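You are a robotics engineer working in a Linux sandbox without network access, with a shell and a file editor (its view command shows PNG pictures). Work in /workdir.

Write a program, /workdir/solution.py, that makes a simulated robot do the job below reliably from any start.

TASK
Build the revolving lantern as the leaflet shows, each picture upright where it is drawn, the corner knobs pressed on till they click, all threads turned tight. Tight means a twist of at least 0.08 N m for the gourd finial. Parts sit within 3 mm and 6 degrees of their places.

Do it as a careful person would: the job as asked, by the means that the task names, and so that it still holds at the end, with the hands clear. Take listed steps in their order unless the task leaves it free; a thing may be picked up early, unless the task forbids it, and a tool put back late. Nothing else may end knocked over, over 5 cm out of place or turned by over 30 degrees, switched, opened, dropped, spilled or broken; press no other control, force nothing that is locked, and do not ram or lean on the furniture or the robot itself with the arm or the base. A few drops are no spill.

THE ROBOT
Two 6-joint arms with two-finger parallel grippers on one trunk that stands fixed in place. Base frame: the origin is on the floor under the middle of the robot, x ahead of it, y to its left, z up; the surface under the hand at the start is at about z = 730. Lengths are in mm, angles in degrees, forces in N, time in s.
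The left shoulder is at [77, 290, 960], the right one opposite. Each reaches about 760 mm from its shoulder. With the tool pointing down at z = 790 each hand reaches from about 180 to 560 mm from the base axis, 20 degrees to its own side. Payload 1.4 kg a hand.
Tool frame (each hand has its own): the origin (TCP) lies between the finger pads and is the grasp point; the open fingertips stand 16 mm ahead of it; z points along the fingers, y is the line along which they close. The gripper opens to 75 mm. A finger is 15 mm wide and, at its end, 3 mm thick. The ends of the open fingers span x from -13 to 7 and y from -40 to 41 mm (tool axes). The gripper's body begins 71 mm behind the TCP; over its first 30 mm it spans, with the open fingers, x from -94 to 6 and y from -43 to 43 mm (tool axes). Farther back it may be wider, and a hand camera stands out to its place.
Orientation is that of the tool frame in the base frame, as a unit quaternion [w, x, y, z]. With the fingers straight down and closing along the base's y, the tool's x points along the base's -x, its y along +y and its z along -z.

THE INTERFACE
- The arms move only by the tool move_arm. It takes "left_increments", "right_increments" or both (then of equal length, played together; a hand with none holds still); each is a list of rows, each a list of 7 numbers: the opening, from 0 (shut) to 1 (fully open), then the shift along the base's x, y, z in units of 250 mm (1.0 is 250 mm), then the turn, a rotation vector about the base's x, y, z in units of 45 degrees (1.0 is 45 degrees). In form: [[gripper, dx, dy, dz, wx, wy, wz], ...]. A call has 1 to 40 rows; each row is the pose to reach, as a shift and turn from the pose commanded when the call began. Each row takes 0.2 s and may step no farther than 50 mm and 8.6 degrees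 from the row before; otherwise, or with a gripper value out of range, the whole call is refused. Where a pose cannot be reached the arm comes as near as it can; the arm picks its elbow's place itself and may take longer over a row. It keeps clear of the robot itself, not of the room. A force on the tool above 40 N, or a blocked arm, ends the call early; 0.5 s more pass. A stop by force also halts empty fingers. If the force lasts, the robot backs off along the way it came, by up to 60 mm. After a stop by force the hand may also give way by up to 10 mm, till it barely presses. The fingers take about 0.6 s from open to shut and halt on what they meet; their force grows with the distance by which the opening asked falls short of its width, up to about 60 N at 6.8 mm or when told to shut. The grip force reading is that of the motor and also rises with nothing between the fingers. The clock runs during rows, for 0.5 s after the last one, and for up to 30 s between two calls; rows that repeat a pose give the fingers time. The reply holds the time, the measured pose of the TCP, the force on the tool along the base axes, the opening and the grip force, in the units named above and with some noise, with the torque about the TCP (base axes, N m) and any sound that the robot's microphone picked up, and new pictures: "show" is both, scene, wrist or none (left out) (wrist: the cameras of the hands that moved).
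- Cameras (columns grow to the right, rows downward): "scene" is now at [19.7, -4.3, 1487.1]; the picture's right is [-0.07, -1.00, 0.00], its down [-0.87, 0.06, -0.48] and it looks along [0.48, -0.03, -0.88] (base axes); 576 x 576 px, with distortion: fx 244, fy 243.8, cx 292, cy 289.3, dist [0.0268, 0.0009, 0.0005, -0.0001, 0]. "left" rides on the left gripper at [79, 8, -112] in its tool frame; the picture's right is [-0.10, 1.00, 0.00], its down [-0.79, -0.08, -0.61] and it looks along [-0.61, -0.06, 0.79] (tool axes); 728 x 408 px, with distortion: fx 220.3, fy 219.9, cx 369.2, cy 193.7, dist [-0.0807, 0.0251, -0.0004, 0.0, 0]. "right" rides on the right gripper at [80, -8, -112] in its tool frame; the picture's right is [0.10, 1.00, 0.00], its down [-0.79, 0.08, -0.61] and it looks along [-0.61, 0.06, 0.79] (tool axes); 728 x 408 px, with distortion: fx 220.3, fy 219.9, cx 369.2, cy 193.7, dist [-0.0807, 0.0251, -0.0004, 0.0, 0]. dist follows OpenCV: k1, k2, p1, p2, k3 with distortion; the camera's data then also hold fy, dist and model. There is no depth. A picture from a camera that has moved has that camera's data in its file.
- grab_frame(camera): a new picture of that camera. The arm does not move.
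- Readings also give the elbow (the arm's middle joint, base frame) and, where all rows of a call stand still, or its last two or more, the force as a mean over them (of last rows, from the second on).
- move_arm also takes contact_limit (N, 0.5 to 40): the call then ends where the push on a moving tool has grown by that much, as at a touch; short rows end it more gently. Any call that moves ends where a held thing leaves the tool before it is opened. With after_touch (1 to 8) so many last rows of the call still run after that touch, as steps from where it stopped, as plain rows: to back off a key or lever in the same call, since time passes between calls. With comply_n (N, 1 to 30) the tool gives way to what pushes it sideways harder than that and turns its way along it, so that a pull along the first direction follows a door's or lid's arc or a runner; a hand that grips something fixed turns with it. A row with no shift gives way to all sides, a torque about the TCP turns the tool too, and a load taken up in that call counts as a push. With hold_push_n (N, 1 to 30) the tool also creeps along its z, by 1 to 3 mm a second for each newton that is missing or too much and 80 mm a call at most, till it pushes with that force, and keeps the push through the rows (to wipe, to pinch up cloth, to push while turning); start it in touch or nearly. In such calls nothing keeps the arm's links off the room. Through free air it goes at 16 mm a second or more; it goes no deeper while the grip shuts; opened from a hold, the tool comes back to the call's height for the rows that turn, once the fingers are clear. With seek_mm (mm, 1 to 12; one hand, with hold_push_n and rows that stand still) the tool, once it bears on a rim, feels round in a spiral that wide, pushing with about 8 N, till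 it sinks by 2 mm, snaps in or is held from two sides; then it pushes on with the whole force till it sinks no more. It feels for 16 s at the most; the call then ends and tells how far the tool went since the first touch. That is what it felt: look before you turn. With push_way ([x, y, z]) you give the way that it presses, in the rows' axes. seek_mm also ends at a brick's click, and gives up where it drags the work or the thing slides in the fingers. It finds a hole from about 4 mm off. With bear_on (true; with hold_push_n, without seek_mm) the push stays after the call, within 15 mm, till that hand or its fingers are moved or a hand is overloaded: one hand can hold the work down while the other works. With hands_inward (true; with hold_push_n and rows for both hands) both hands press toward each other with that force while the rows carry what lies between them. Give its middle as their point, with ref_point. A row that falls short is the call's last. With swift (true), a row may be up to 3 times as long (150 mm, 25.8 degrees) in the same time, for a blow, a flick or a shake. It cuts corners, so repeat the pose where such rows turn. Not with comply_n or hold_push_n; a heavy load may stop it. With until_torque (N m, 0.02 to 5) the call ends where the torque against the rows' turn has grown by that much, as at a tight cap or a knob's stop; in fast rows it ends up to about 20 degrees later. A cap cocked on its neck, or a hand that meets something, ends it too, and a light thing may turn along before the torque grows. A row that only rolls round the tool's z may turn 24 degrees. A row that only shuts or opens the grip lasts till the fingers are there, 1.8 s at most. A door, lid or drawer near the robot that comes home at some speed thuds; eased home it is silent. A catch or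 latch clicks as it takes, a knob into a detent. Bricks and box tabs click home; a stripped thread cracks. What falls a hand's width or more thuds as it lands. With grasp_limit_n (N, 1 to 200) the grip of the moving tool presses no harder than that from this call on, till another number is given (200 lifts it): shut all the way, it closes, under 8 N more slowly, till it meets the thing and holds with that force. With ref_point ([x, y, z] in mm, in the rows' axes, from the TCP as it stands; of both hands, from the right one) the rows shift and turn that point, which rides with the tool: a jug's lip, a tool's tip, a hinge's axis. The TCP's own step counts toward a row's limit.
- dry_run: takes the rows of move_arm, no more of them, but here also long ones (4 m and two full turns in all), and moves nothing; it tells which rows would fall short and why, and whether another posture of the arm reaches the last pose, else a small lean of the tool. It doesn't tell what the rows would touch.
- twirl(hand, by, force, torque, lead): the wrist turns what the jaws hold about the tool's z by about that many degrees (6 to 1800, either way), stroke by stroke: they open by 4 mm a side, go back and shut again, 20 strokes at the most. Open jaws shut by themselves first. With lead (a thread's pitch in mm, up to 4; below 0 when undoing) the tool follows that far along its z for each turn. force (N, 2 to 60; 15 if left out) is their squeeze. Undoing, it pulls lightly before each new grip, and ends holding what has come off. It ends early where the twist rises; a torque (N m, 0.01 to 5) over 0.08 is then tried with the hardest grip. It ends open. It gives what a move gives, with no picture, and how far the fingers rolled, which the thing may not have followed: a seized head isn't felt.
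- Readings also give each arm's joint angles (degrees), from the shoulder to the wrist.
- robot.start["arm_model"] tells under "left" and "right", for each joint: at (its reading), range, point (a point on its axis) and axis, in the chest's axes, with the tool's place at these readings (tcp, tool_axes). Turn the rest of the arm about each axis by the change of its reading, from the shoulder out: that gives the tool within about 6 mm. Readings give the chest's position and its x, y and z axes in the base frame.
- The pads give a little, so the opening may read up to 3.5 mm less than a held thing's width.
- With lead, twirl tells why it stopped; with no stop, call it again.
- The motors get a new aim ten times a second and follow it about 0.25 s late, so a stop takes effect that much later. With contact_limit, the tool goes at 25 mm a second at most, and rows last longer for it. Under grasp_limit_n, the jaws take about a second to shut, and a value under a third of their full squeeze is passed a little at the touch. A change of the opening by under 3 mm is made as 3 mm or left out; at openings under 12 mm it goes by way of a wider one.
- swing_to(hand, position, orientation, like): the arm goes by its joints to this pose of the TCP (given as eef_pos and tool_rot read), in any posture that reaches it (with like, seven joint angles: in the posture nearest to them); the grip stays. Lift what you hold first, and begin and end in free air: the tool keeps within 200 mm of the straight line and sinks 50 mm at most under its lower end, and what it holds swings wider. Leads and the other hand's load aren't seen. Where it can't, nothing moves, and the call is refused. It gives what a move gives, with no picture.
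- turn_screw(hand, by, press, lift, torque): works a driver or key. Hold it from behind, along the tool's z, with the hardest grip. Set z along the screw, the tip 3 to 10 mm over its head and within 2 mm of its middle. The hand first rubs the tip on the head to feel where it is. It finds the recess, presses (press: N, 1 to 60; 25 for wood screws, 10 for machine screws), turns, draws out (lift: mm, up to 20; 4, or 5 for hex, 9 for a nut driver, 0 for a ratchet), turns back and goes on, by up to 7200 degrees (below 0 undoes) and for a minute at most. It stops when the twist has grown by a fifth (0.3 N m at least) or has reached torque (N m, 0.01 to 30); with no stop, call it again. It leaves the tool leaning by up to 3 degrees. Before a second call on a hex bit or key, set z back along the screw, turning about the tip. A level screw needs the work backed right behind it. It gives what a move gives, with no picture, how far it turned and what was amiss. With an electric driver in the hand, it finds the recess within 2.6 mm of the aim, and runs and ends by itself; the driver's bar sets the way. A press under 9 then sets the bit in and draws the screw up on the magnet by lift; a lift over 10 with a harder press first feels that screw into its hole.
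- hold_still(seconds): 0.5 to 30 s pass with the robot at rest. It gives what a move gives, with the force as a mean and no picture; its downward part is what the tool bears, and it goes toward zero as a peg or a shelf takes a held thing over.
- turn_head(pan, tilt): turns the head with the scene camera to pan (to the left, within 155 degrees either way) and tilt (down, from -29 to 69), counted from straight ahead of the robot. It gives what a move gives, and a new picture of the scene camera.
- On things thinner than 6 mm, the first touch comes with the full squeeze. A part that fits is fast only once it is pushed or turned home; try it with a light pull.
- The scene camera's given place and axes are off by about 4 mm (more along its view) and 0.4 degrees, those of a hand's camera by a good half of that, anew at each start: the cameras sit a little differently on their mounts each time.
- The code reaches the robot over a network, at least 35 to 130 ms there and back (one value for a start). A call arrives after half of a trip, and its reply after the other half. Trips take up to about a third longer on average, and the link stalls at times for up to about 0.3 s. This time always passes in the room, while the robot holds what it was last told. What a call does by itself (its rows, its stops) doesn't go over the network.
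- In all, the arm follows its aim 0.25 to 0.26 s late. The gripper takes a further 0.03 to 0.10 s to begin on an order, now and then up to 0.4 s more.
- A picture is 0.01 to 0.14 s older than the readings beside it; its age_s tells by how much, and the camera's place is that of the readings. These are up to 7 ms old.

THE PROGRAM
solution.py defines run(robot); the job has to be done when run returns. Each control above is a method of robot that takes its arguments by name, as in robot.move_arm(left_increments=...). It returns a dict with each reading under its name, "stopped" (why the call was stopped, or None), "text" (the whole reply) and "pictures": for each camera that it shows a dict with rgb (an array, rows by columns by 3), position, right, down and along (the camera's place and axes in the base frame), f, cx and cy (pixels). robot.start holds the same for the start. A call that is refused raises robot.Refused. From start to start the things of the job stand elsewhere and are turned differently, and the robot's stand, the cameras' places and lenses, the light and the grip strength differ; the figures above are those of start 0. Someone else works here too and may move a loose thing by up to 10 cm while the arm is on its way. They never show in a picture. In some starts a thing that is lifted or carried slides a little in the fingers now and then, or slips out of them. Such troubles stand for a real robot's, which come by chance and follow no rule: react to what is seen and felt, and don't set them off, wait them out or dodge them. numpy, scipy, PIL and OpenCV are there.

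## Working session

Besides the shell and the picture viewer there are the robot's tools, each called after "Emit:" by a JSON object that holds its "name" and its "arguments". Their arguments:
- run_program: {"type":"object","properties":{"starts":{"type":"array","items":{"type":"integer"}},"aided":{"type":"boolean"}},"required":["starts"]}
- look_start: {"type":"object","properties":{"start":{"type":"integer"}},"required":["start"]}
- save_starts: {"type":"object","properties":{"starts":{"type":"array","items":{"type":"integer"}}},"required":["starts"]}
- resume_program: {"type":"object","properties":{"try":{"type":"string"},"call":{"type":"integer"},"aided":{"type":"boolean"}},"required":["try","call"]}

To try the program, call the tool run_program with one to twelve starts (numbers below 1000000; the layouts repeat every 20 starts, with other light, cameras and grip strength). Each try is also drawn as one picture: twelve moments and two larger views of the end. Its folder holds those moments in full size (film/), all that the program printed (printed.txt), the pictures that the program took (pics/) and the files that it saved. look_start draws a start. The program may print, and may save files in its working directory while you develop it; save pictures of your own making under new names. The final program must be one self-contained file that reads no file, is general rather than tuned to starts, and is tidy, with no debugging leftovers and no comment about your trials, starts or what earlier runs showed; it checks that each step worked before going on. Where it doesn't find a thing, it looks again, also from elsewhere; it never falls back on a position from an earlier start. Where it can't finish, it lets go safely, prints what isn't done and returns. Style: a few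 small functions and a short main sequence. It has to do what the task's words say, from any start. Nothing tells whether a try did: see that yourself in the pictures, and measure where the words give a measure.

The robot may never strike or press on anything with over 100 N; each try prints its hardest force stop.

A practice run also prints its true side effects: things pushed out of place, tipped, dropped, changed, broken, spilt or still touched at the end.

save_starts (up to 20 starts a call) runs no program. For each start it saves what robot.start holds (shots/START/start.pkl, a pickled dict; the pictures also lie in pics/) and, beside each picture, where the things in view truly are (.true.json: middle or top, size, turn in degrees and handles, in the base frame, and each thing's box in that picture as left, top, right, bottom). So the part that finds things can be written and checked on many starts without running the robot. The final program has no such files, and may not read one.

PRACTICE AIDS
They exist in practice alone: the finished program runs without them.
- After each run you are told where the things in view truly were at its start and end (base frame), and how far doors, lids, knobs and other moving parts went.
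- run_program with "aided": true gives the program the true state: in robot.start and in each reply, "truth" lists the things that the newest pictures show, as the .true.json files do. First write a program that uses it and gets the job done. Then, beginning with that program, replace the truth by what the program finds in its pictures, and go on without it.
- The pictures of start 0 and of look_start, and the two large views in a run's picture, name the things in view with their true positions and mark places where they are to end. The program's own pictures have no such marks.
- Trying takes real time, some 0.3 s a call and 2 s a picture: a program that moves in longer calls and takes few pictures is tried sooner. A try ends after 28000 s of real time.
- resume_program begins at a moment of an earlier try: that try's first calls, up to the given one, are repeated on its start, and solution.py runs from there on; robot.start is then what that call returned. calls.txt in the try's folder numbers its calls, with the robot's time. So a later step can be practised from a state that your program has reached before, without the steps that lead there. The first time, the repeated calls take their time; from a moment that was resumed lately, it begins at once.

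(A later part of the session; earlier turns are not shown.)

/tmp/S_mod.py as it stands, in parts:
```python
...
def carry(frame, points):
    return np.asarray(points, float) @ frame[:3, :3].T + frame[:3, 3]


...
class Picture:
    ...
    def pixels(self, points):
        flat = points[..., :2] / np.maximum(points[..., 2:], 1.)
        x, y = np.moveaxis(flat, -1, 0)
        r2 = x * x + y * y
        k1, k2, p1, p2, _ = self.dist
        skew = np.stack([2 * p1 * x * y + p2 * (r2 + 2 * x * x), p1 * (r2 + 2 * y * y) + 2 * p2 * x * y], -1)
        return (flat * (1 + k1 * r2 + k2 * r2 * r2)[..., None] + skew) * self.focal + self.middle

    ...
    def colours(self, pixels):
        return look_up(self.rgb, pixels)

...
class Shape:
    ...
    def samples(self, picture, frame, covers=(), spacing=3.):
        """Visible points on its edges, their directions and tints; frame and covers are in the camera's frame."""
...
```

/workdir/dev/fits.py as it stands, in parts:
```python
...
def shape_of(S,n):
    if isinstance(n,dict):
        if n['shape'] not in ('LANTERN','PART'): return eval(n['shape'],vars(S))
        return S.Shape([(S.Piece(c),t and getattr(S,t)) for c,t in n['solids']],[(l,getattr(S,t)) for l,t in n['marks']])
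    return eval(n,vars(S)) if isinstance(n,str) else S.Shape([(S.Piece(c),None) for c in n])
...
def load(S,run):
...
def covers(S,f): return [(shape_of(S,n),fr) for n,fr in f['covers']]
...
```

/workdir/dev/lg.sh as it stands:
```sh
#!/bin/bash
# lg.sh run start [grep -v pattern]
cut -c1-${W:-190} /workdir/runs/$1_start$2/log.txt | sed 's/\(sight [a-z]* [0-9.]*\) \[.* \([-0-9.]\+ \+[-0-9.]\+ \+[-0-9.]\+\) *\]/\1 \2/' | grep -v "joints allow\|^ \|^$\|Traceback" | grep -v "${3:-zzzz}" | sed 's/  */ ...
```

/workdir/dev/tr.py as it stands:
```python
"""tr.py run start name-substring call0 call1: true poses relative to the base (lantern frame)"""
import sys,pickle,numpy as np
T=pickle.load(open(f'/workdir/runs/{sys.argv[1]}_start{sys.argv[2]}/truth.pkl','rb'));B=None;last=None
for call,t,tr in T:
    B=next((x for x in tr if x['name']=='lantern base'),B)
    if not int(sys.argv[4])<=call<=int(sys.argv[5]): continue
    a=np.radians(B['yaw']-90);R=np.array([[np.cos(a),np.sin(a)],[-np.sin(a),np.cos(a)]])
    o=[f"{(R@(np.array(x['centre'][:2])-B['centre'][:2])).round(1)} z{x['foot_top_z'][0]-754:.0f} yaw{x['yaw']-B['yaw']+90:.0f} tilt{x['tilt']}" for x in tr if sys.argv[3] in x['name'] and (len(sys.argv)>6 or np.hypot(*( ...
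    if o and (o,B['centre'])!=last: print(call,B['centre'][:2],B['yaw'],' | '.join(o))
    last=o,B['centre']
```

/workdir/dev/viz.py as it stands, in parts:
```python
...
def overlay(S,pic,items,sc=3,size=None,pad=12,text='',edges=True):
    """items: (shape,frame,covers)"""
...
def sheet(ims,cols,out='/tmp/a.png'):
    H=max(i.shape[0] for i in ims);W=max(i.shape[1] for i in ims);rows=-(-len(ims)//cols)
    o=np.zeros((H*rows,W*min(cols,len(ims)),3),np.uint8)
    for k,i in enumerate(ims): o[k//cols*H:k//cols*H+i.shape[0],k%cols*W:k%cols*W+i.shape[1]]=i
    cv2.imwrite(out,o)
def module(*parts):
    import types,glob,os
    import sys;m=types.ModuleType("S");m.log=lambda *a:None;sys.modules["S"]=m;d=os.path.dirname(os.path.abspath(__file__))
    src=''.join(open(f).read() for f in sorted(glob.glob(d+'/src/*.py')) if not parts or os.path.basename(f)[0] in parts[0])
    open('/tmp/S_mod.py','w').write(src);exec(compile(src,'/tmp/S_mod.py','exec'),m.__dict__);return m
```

```bash
cd /workdir/dev; sed -n '125,131p' ../runs/030_start1/calls.txt | cut -c1-150; grep -n "seek" -l ../runs/*/solution.py; for s in 3 5 9 11; do W=150 ./lg.sh 030 $s "swing" | grep -B6 "missed the drum" | head -7; done; python tr.py 030 11 drum 100 150 all;  python tr.py 030 3 drum 100 150 all; python tr.py 030 7 candle 60 175 all
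```

```text
125 245.1 s grab_frame
126 251.7 s move_arm
127 251.7 s grab_frame
128 255.3 s move_arm
129 255.3 s grab_frame
130 259.7 s move_arm
131 259.8 s grab_frame
[128|245] locate 0.77 [-14.42 -4.65 -0.53 -0.03 -0.04 -0. ]
[130|245] plan 23 pitch 15 [-0.4 0. 70.21] yaws 2 0 [ 0.29 54.93 62.03 45.57 89.91 -2.03]
[132|248] locate 0.66 [ 0.93 -0.97 0.27 -0.06 -0.08 0. ]
[133|252] stoop [ 1 1 -1 -1 1 1] [0.01 0.16 0.12 0.11 0.13 0.01]
[133|252] at grip [-2.62 0.75 -1.75] [-0.04 -0.49 0.04]
[134|256] gripped drum 0.0 16.2 [-7.14 0.22 -1.18]
[134|256] TROUBLE the fingers missed the drum
[119|240] ===== drum
[121|240] plan 26 pitch 30 [-2.77 0. 69.79] yaws 2 0 [-2.37 55.88 63.64 29.78 86.07 -2.91]
[123|245] locate 0.62 [-6.83 -7.5 0.28 -0.02 -0.04 -0. ]
[124|249] stoop [ 1 1 -1 -1 1 1] [-0.09 -0.15 0.38 -0.12 -0.11 0.01]
[124|249] at grip [-1.55 3.47 0.2 ] [ 0.09 -0.09 -0.29]
[125|253] gripped drum 0.0 39.4 [-9.8 3.02 -0.12]
[125|253] TROUBLE the fingers missed the drum
[135|273] ===== drum
[137|273] plan 23 pitch 15 [-0.4 0. 70.21] yaws 4 0 [ -4.51 57.78 56.84 51.48 88.7 -11.05]
[139|277] locate 0.72 [ 1.17 7.54 0. -0.05 -0.06 -0. ]
[140|282] stoop [ 1 1 -1 -1 1 1] [0.1 0.59 0.22 0.04 0.19 0.08]
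[140|282] at grip [-4.81 -1.15 -5.49] [ 0.06 -0.95 -0.01]
[141|285] gripped drum 0.0 0.2 [-4.79 -1.06 -5.28]
[141|285] TROUBLE the fingers missed the drum
[120|245] ===== drum
[122|245] plan 23 pitch 15 [-0.4 0. 70.21] yaws 5 0 [-2.34 44.31 81.62 39.42 90.46 -9.36]
[124|249] locate 0.71 [-5.15 1.12 -0.4 -0.06 0.01 -0. ]
[125|254] stoop [ 1 1 1 -1 1 1] [-0.27 0.12 -0.17 0.16 -0.26 -0.2 ]
[125|254] at grip [-0.18 1.55 -0.13] [ 0.2 -0.07 -0.06]
[126|257] gripped drum 0.0 0.0 [0.9 2.07 1.07]
[126|257] TROUBLE the fingers missed the drum
102 [349.0, -78.0] 90.0 [ 161. -250.] z-18 yaw-87 tilt0
131 [349.0, -78.0] 90.0 [ 137. -269.] z-18 yaw-87 tilt0
102 [353.0, -59.0] 89.0 [ 221.2 -237.2] z-18 yaw-89 tilt0
139 [353.0, -59.0] 89.0 [ 216.2 -236.3] z-18 yaw-116 tilt0
60 [329.0, -91.0] 90.0 [  25. -296.] z-18 yaw-89 tilt0 | [  27. -371.] z-18 yaw-89 tilt0
105 [329.0, -91.0] 90.0 [  23. -294.] z4 yaw-89 tilt1 | [  78. -406.] z-18 yaw-77 tilt0
107 [329.0, -91.0] 90.0 [ 4. 33.] z27 yaw-59 tilt1 | [  78. -406.] z-18 yaw-77 tilt0
109 [329.0, -91.0] 90.0 [ 2. 34.] z5 yaw-59 tilt0 | [  78. -406.] z-18 yaw-77 tilt0
115 [329.0, -91.0] 90.0 [ 1. 33.] z-12 yaw-59 tilt0 | [  78. -406.] z-18 yaw-77 tilt0
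```

```bash
cd /workdir/dev; cat > ../solution.py <<'EOF'
import numpy as np
def run(robot):
    s = robot.start
    side = 'left' if s['left_gripper_width'] < 30 else 'right'
    def show(r):
        T = {t['name']: t for t in robot.grab_frame(camera=side)['truth']}
        print(r[side + '_eef_pos'], r[side + '_ft_force'], [l for l in r['text'].split('\n') if not l.startswith(('left', 'right', 'chest', 'head'))])
        print([(t['name'][-5:], t['centre'], t['tilt'], t['foot_top_z'][0]) for t in robot.grab_frame(camera=side)['truth'] if 'base' in t['name'] or ('spin' in t['name'] or 'post' in t['name']) and t['centre'][1] < 50])
    print(s[side + '_eef_pos'])
    show(robot.move_arm(**{side + '_increments': [[0] * 7] * 3}, hold_push_n=10, seek_mm=4, push_way=[0, 0, -1]))
EOF
```

```text
(no output)
```

Emit:
{"name": "resume_program", "arguments": {"try": "030_start1", "call": 129, "aided": true}}

```text
start 1: the program ran to its end; ended at 274 s after 3 calls; force stops 0; side effects: lt spindle is still touched; picture: runs/031_start1/film.png
truly, at the start (base frame, mm): lantern base middle [352.0, -119.0, 742.0], turned -6.0 degrees; bamboo post middle [249.0, 195.0, 816.0], turned -92.0 degrees; bamboo post middle [319.0, 193.0, 816.0], turned -92.0 degrees; bamboo post middle [389.0, 191.0, 816.0], turned -92.0 degrees; bamboo post middle [459.0, 189.0, 816.0], turned -92.0 degrees; red star panel middle [321.0, 303.0, 798.0], turned -92.0 degrees; yellow carp panel middle [461.0, 299.0, 798.0], turned -92.0 degrees; blue moon panel middle [255.0, 305.0, 798.0], turned -92.0 degrees; green lotus panel middle [391.0, 301.0, 798.0], turned -92.0 degrees; tin candle middle [260.0, -290.0, 749.0], turned -90.0 degrees; tin candle middle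 [260.0, -365.0, 749.0], turned -90.0 degrees; lantern spindle middle [260.0, -430.0, 797.0], turned -90.0 degrees; paper shadow drum middle [470.0, -300.0, 768.0], turned -90.0 degrees; foil vane wheel middle [357.0, -300.0, 744.0], turned -90.0 degrees; lantern roof middle [433.0, -445.0, 751.0], turned -90.0 degrees; corner knob middle [248.0, 137.0, 747.0], turned -92.0 degrees
truly, at the end (base frame, mm): lantern base middle [342.0, -61.0, 742.0], turned 91.0 degrees; bamboo post middle [249.0, 195.0, 816.0], turned -92.0 degrees; bamboo post middle [319.0, 193.0, 816.0], turned -92.0 degrees; bamboo post middle [389.0, 191.0, 816.0], turned -92.0 degrees; bamboo post middle [459.0, 189.0, 816.0], turned -92.0 degrees; red star panel middle [321.0, 303.0, 798.0], turned -92.0 degrees; yellow carp panel middle [461.0, 299.0, 798.0], turned -92.0 degrees; blue moon panel middle [255.0, 305.0, 798.0], turned -92.0 degrees; green lotus panel middle [391.0, 301.0, 798.0], turned -92.0 degrees; tin candle middle [343.0, -29.0, 755.0], turned -89.0 degrees; tin candle middle [342.0, -95.0, 755.0], turned -121.0 degrees; lantern spindle middle [343.0, -60.0, 803.0], turned -28.0 degrees; paper shadow drum middle [470.0, -300.0, 768.0], turned -90.0 degrees; foil vane wheel middle [357.0, -300.0, 744.0], turned -90.0 degrees; lantern roof middle [433.0, -445.0, 751.0], turned -90.0 degrees; corner knob middle [248.0, 137.0, 747.0], turned -92.0 degrees
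[342.9, -59.7, 846.2]
[344.8, -61.1, 827.2] [0.5, 0.7, 9.3] ['t: 273.7', 'the right tool went since the first touch: [0.3, 0.0, -0.1]']
[(' base', [342.0, -61.0, 742.0], 0, 730.0), ('indle', [343.0, -60.0, 803.0], 1, 742.0)]
```

Emit:
{"name": "resume_program", "arguments": {"try": "030_start3", "call": 227, "aided": true}}

```text
start 3: the program ran to its end; ended at 468 s after 3 calls; force stops 0; side effects: lt post1 is still touched; picture: runs/032_start3/film.png
truly, at the start (base frame, mm): lantern base middle [521.0, -14.0, 742.0], turned 98.0 degrees; bamboo post middle [357.0, 218.0, 816.0], turned -91.0 degrees; bamboo post middle [427.0, 216.0, 816.0], turned -91.0 degrees; bamboo post middle [497.0, 214.0, 816.0], turned -91.0 degrees; bamboo post middle [567.0, 212.0, 816.0], turned -91.0 degrees; red star panel middle [427.0, 326.0, 798.0], turned -91.0 degrees; yellow carp panel middle [567.0, 322.0, 798.0], turned -91.0 degrees; blue moon panel middle [357.0, 328.0, 798.0], turned -91.0 degrees; green lotus panel middle [497.0, 324.0, 798.0], turned -91.0 degrees; tin candle middle [360.0, -290.0, 749.0], turned -90.0 degrees; tin candle middle [360.0, -365.0, 749.0], turned -90.0 degrees; lantern spindle middle [360.0, -430.0, 797.0], turned -90.0 degrees; paper shadow drum middle [570.0, -300.0, 768.0], turned -90.0 degrees; foil vane wheel middle [457.0, -300.0, 744.0], turned -90.0 degrees; lantern roof middle [533.0, -445.0, 751.0], turned -90.0 degrees; corner knob middle [355.0, 160.0, 747.0], turned -91.0 degrees
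truly, at the end (base frame, mm): lantern base middle [353.0, -60.0, 742.0], turned 89.0 degrees; bamboo post middle [413.0, -120.0, 822.0], turned 179.0 degrees; bamboo post middle [298.0, -121.0, 834.0], turned 180.0 degrees; bamboo post middle [497.0, 214.0, 816.0], turned -91.0 degrees; bamboo post middle [567.0, 212.0, 816.0], turned -91.0 degrees; yellow carp panel middle [567.0, 322.0, 798.0], turned -91.0 degrees; green lotus panel middle [497.0, 324.0, 798.0], turned -91.0 degrees; tin candle middle [353.0, -26.0, 755.0], turned -30.0 degrees; tin candle middle [353.0, -92.0, 755.0], turned -92.0 degrees; lantern spindle middle [353.0, -59.0, 803.0], turned -39.0 degrees; paper shadow drum middle [354.0, -59.0, 820.0], turned -121.0 degrees; foil vane wheel middle [353.0, -59.0, 860.0], turned -91.0 degrees; lantern roof middle [533.0, -445.0, 751.0], turned -90.0 degrees; corner knob middle [355.0, 160.0, 747.0], turned -91.0 degrees; corner knob middle [495.0, 156.0, 747.0], turned -91.0 degrees; corner knob middle [565.0, 154.0, 747.0], turned -91.0 degrees
[295.3, -126.5, 888.5]
[296.2, -124.9, 879.2] [2.4, -3.5, 11.0] ['t: 467.5', 'the left tool went since the first touch: [-0.2, 0.0, -1.1]']
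[(' base', [353.0, -60.0, 742.0], 0, 730.0), (' post', [413.0, -120.0, 822.0], 0, 742.0), (' post', [298.0, -121.0, 834.0], 1, 754.0), ('indle', [353.0, -59.0, 803.0], 0, 742.0)]
```

```bash
cd /workdir/dev; cat > t25.py <<'EOF'
"""t25.py cols size run:call,call ... : both fits of a call in one picture, cropped round the part's foot"""
import viz,fits,sys,numpy as np,cv2
S=viz.module('abcdefgh');ims=[];sz=int(sys.argv[2])
for a in sys.argv[3:]:
    run,idx=a.split(':');F=fits.load(S,run)
    for i in idx.split(','):
        fs=[f for f in F if f['call']==int(i)];P=fits.pic(S,fs[0]);part=fs[0];lan=[f for f in fs if f['shape'] in('LANTERN','BASE')]
        items=[(fits.shape_of(S,f),f['post'],fits.covers(S,f) if f is part else []) for f in [part]+lan[:1]]
        im=viz.overlay(S,P,items,size=(sz,sz),text=f"{run[4:]} {i} "+' '.join(f"{f['share']:.2f}" for f in fs));ims.append(im)
        c=P.pixels(part['post'][:3,3]);h=22;U,V=np.meshgrid(np.linspace(c[0]+h,c[0]-h,sz//2),np.linspace(c[1]+h,c[1]-h,sz//2))
        z=P.colours(np.stack([U,V],-1))[:,:,::-1].clip(0,255).astype('u1').copy()
        for (sh,fr,cov),col in zip(items,((0,255,0),(255,255,0))):
            for u in P.pixels(S.carry(fr,sh.samples(P,fr,cov,1.5)[0])):
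                p=(c+h-u)/(2*h)*(sz//2-1);cv2.circle(z,(int(p[0]*16),int(p[1]*16)),14,col,-1,cv2.LINE_AA,4)
        im[-z.shape[0]:,-z.shape[1]:]=z
viz.sheet(ims,int(sys.argv[1]))
EOF
python t25.py 3 440 030_start3:225,227,229 030_start9:238,240,243
```

```text
(no output)
```

View /tmp/a.png

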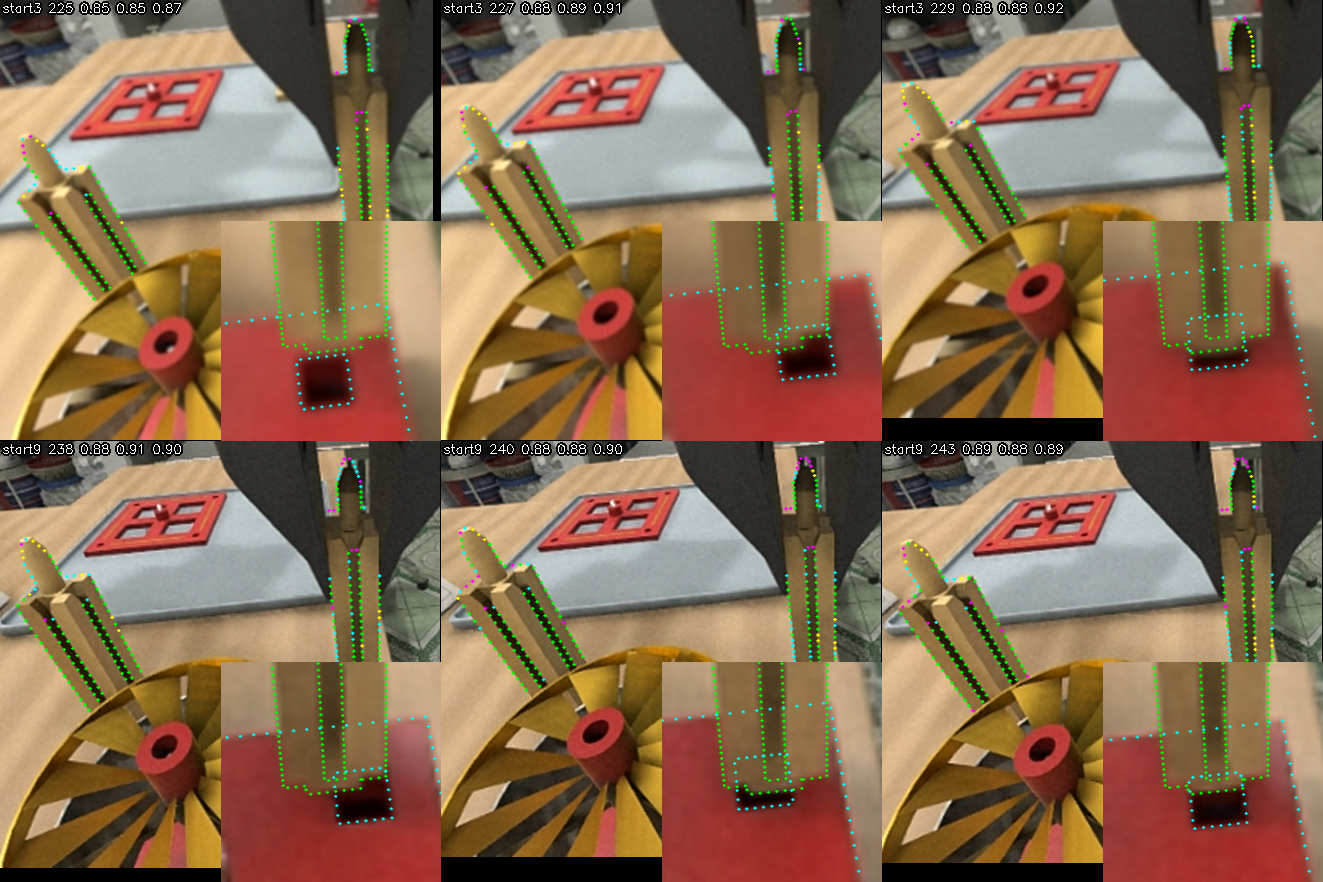

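```bash
cd /workdir/dev; ls -la . src; cat build.sh; wc -l src/*
```

```text
.:
total 800
drwxr-xr-x 4 agent agent   4096 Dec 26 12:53 .
drwxr-xr-x 8 agent agent   4096 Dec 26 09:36 ..
-rwxr-xr-x 1 agent agent    230 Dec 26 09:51 build.sh
-rw-r--r-- 1 agent agent 107874 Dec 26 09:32 calib.pkl
-rw-r--r-- 1 agent agent 145828 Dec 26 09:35 calib1.0.pkl
-rw-r--r-- 1 agent agent 145828 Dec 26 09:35 calib1.6.pkl
-rw-r--r-- 1 agent agent 145828 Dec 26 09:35 calib2.2.pkl
-rw-r--r-- 1 agent agent    824 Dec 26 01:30 cam.py
-rw-r--r-- 1 agent agent    187 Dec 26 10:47 cat.py
-rw-r--r-- 1 agent agent   2474 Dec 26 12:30 devhook.py
-rw-r--r-- 1 agent agent   1367 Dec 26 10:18 fake.py
-rw-r--r-- 1 agent agent      5 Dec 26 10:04 fits.pkl
-rw-r--r-- 1 agent agent   3124 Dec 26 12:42 fits.py
-rw-r--r-- 1 agent agent    564 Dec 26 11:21 jobs.py
-rw-r--r-- 1 agent agent   1302 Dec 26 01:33 kin.py
-rwxr-xr-x 1 agent agent    273 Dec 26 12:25 lg.sh
-rw-r--r-- 1 agent agent   1576 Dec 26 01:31 lib0.py
-rw-r--r-- 1 agent agent   3439 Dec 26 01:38 meas.py
-rwxr-xr-x 1 agent agent   1041 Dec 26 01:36 mont.py
-rw-r--r-- 1 agent agent   1037 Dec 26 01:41 plot.py
-rw-r--r-- 1 agent agent   1821 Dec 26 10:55 reach.py
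drwxr-xr-x 2 agent agent   4096 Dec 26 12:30 src
drwxr-xr-x 2 agent agent   4096 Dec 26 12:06 src_old1
-rw-r--r-- 1 agent agent  14333 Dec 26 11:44 st.py
-rwxr-xr-x 1 agent agent    169 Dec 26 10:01 state.sh
-rw-r--r-- 1 agent agent    992 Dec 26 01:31 t1.py
-rw-r--r-- 1 agent agent   1265 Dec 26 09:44 t10.py
-rw-r--r-- 1 agent agent    937 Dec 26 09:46 t11.py
-rw-r--r-- 1 agent agent    743 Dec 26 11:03 t12.py
-rw-r--r-- 1 agent agent    213 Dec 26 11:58 t13.py
-rw-r--r-- 1 agent agent    547 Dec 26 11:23 t14.py
-rw-r--r-- 1 agent agent   1234 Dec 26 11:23 t15.py
-rw-r--r-- 1 agent agent    452 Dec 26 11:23 t16.py
-rw-r--r-- 1 agent agent    704 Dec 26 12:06 t17.py
-rw-r--r-- 1 agent agent    917 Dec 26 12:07 t18.py
-rw-r--r-- 1 agent agent    817 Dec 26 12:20 t19.py
-rw-r--r-- 1 agent agent    656 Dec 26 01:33 t2.py
-rw-r--r-- 1 agent agent    492 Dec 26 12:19 t20.py
-rw-r--r-- 1 agent agent    880 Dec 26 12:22 t21.py
-rw-r--r-- 1 agent agent    343 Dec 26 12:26 t22.py
-rw-r--r-- 1 agent agent    471 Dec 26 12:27 t23.py
-rw-r--r-- 1 agent agent    581 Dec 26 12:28 t24.py
-rw-r--r-- 1 agent agent   1190 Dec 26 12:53 t25.py
-rw-r--r-- 1 agent agent   1821 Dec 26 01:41 t3.py
-rw-r--r-- 1 agent agent    749 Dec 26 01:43 t4.py
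-rw-r--r-- 1 agent agent   2291 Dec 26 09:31 t5.py
-rw-r--r-- 1 agent agent   1568 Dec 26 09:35 t6.py
-rw-r--r-- 1 agent agent   1113 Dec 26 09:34 t7.py
-rw-r--r-- 1 agent agent   1654 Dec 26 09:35 t8.py
-rw-r--r-- 1 agent agent    945 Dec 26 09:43 t9.py
-rw-r--r-- 1 agent agent    841 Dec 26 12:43 tr.py
-rw-r--r-- 1 agent agent   2100 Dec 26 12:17 viz.py
-rw-r--r-- 1 agent agent   1527 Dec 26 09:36 x1.py
-rw-r--r-- 1 agent agent   2162 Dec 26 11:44 x10.py
-rw-r--r-- 1 agent agent    595 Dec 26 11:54 x11.py
-rw-r--r-- 1 agent agent    284 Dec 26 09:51 x2.py
-rw-r--r-- 1 agent agent     92 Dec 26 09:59 x3.py
-rw-r--r-- 1 agent agent   2694 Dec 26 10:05 x4.py
-rw-r--r-- 1 agent agent   1555 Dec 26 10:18 x5.py
-rw-r--r-- 1 agent agent    881 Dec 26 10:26 x6.py
-rw-r--r-- 1 agent agent   2751 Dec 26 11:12 x7.py
-rw-r--r-- 1 agent agent    953 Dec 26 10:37 x8.py
-rw-r--r-- 1 agent agent   1021 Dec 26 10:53 x9.py
-rw-r--r-- 1 agent agent   3889 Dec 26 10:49 xlib.py
-rw-r--r-- 1 agent agent    172 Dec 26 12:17 xsurvey.py
-rw-r--r-- 1 agent agent   1736 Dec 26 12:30 xtruth.py

src:
total 84
drwxr-xr-x 2 agent agent  4096 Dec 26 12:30 .
drwxr-xr-x 4 agent agent  4096 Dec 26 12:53 ..
-rw-r--r-- 1 agent agent  3694 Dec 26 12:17 a_geom.py
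-rw-r--r-- 1 agent agent 14299 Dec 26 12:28 b_see.py
-rw-r--r-- 1 agent agent  3343 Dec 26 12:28 c_parts.py
-rw-r--r-- 1 agent agent 15719 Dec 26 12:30 d_arm.py
-rw-r--r-- 1 agent agent  5722 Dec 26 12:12 e_hand.py
-rw-r--r-- 1 agent agent  4210 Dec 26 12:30 f_bench.py
-rw-r--r-- 1 agent agent  9212 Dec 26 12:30 g_steps.py
-rw-r--r-- 1 agent agent  6317 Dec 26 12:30 h_main.py
#!/bin/bash
# build.sh parts-glob "main.py ..." [watchdog seconds]
cd /workdir/dev; { cat src/$1*.py; [ -n "$2" ] && cat $2; echo; echo "WATCH = ${3:-900}"; cat devhook.py; } > ../solution.py; python3 -m py_compile ../solution.py
  111 src/a_geom.py
  293 src/b_see.py
   47 src/c_parts.py
  288 src/d_arm.py
  111 src/e_hand.py
   93 src/f_bench.py
  190 src/g_steps.py
  131 src/h_main.py
 1264 total
```

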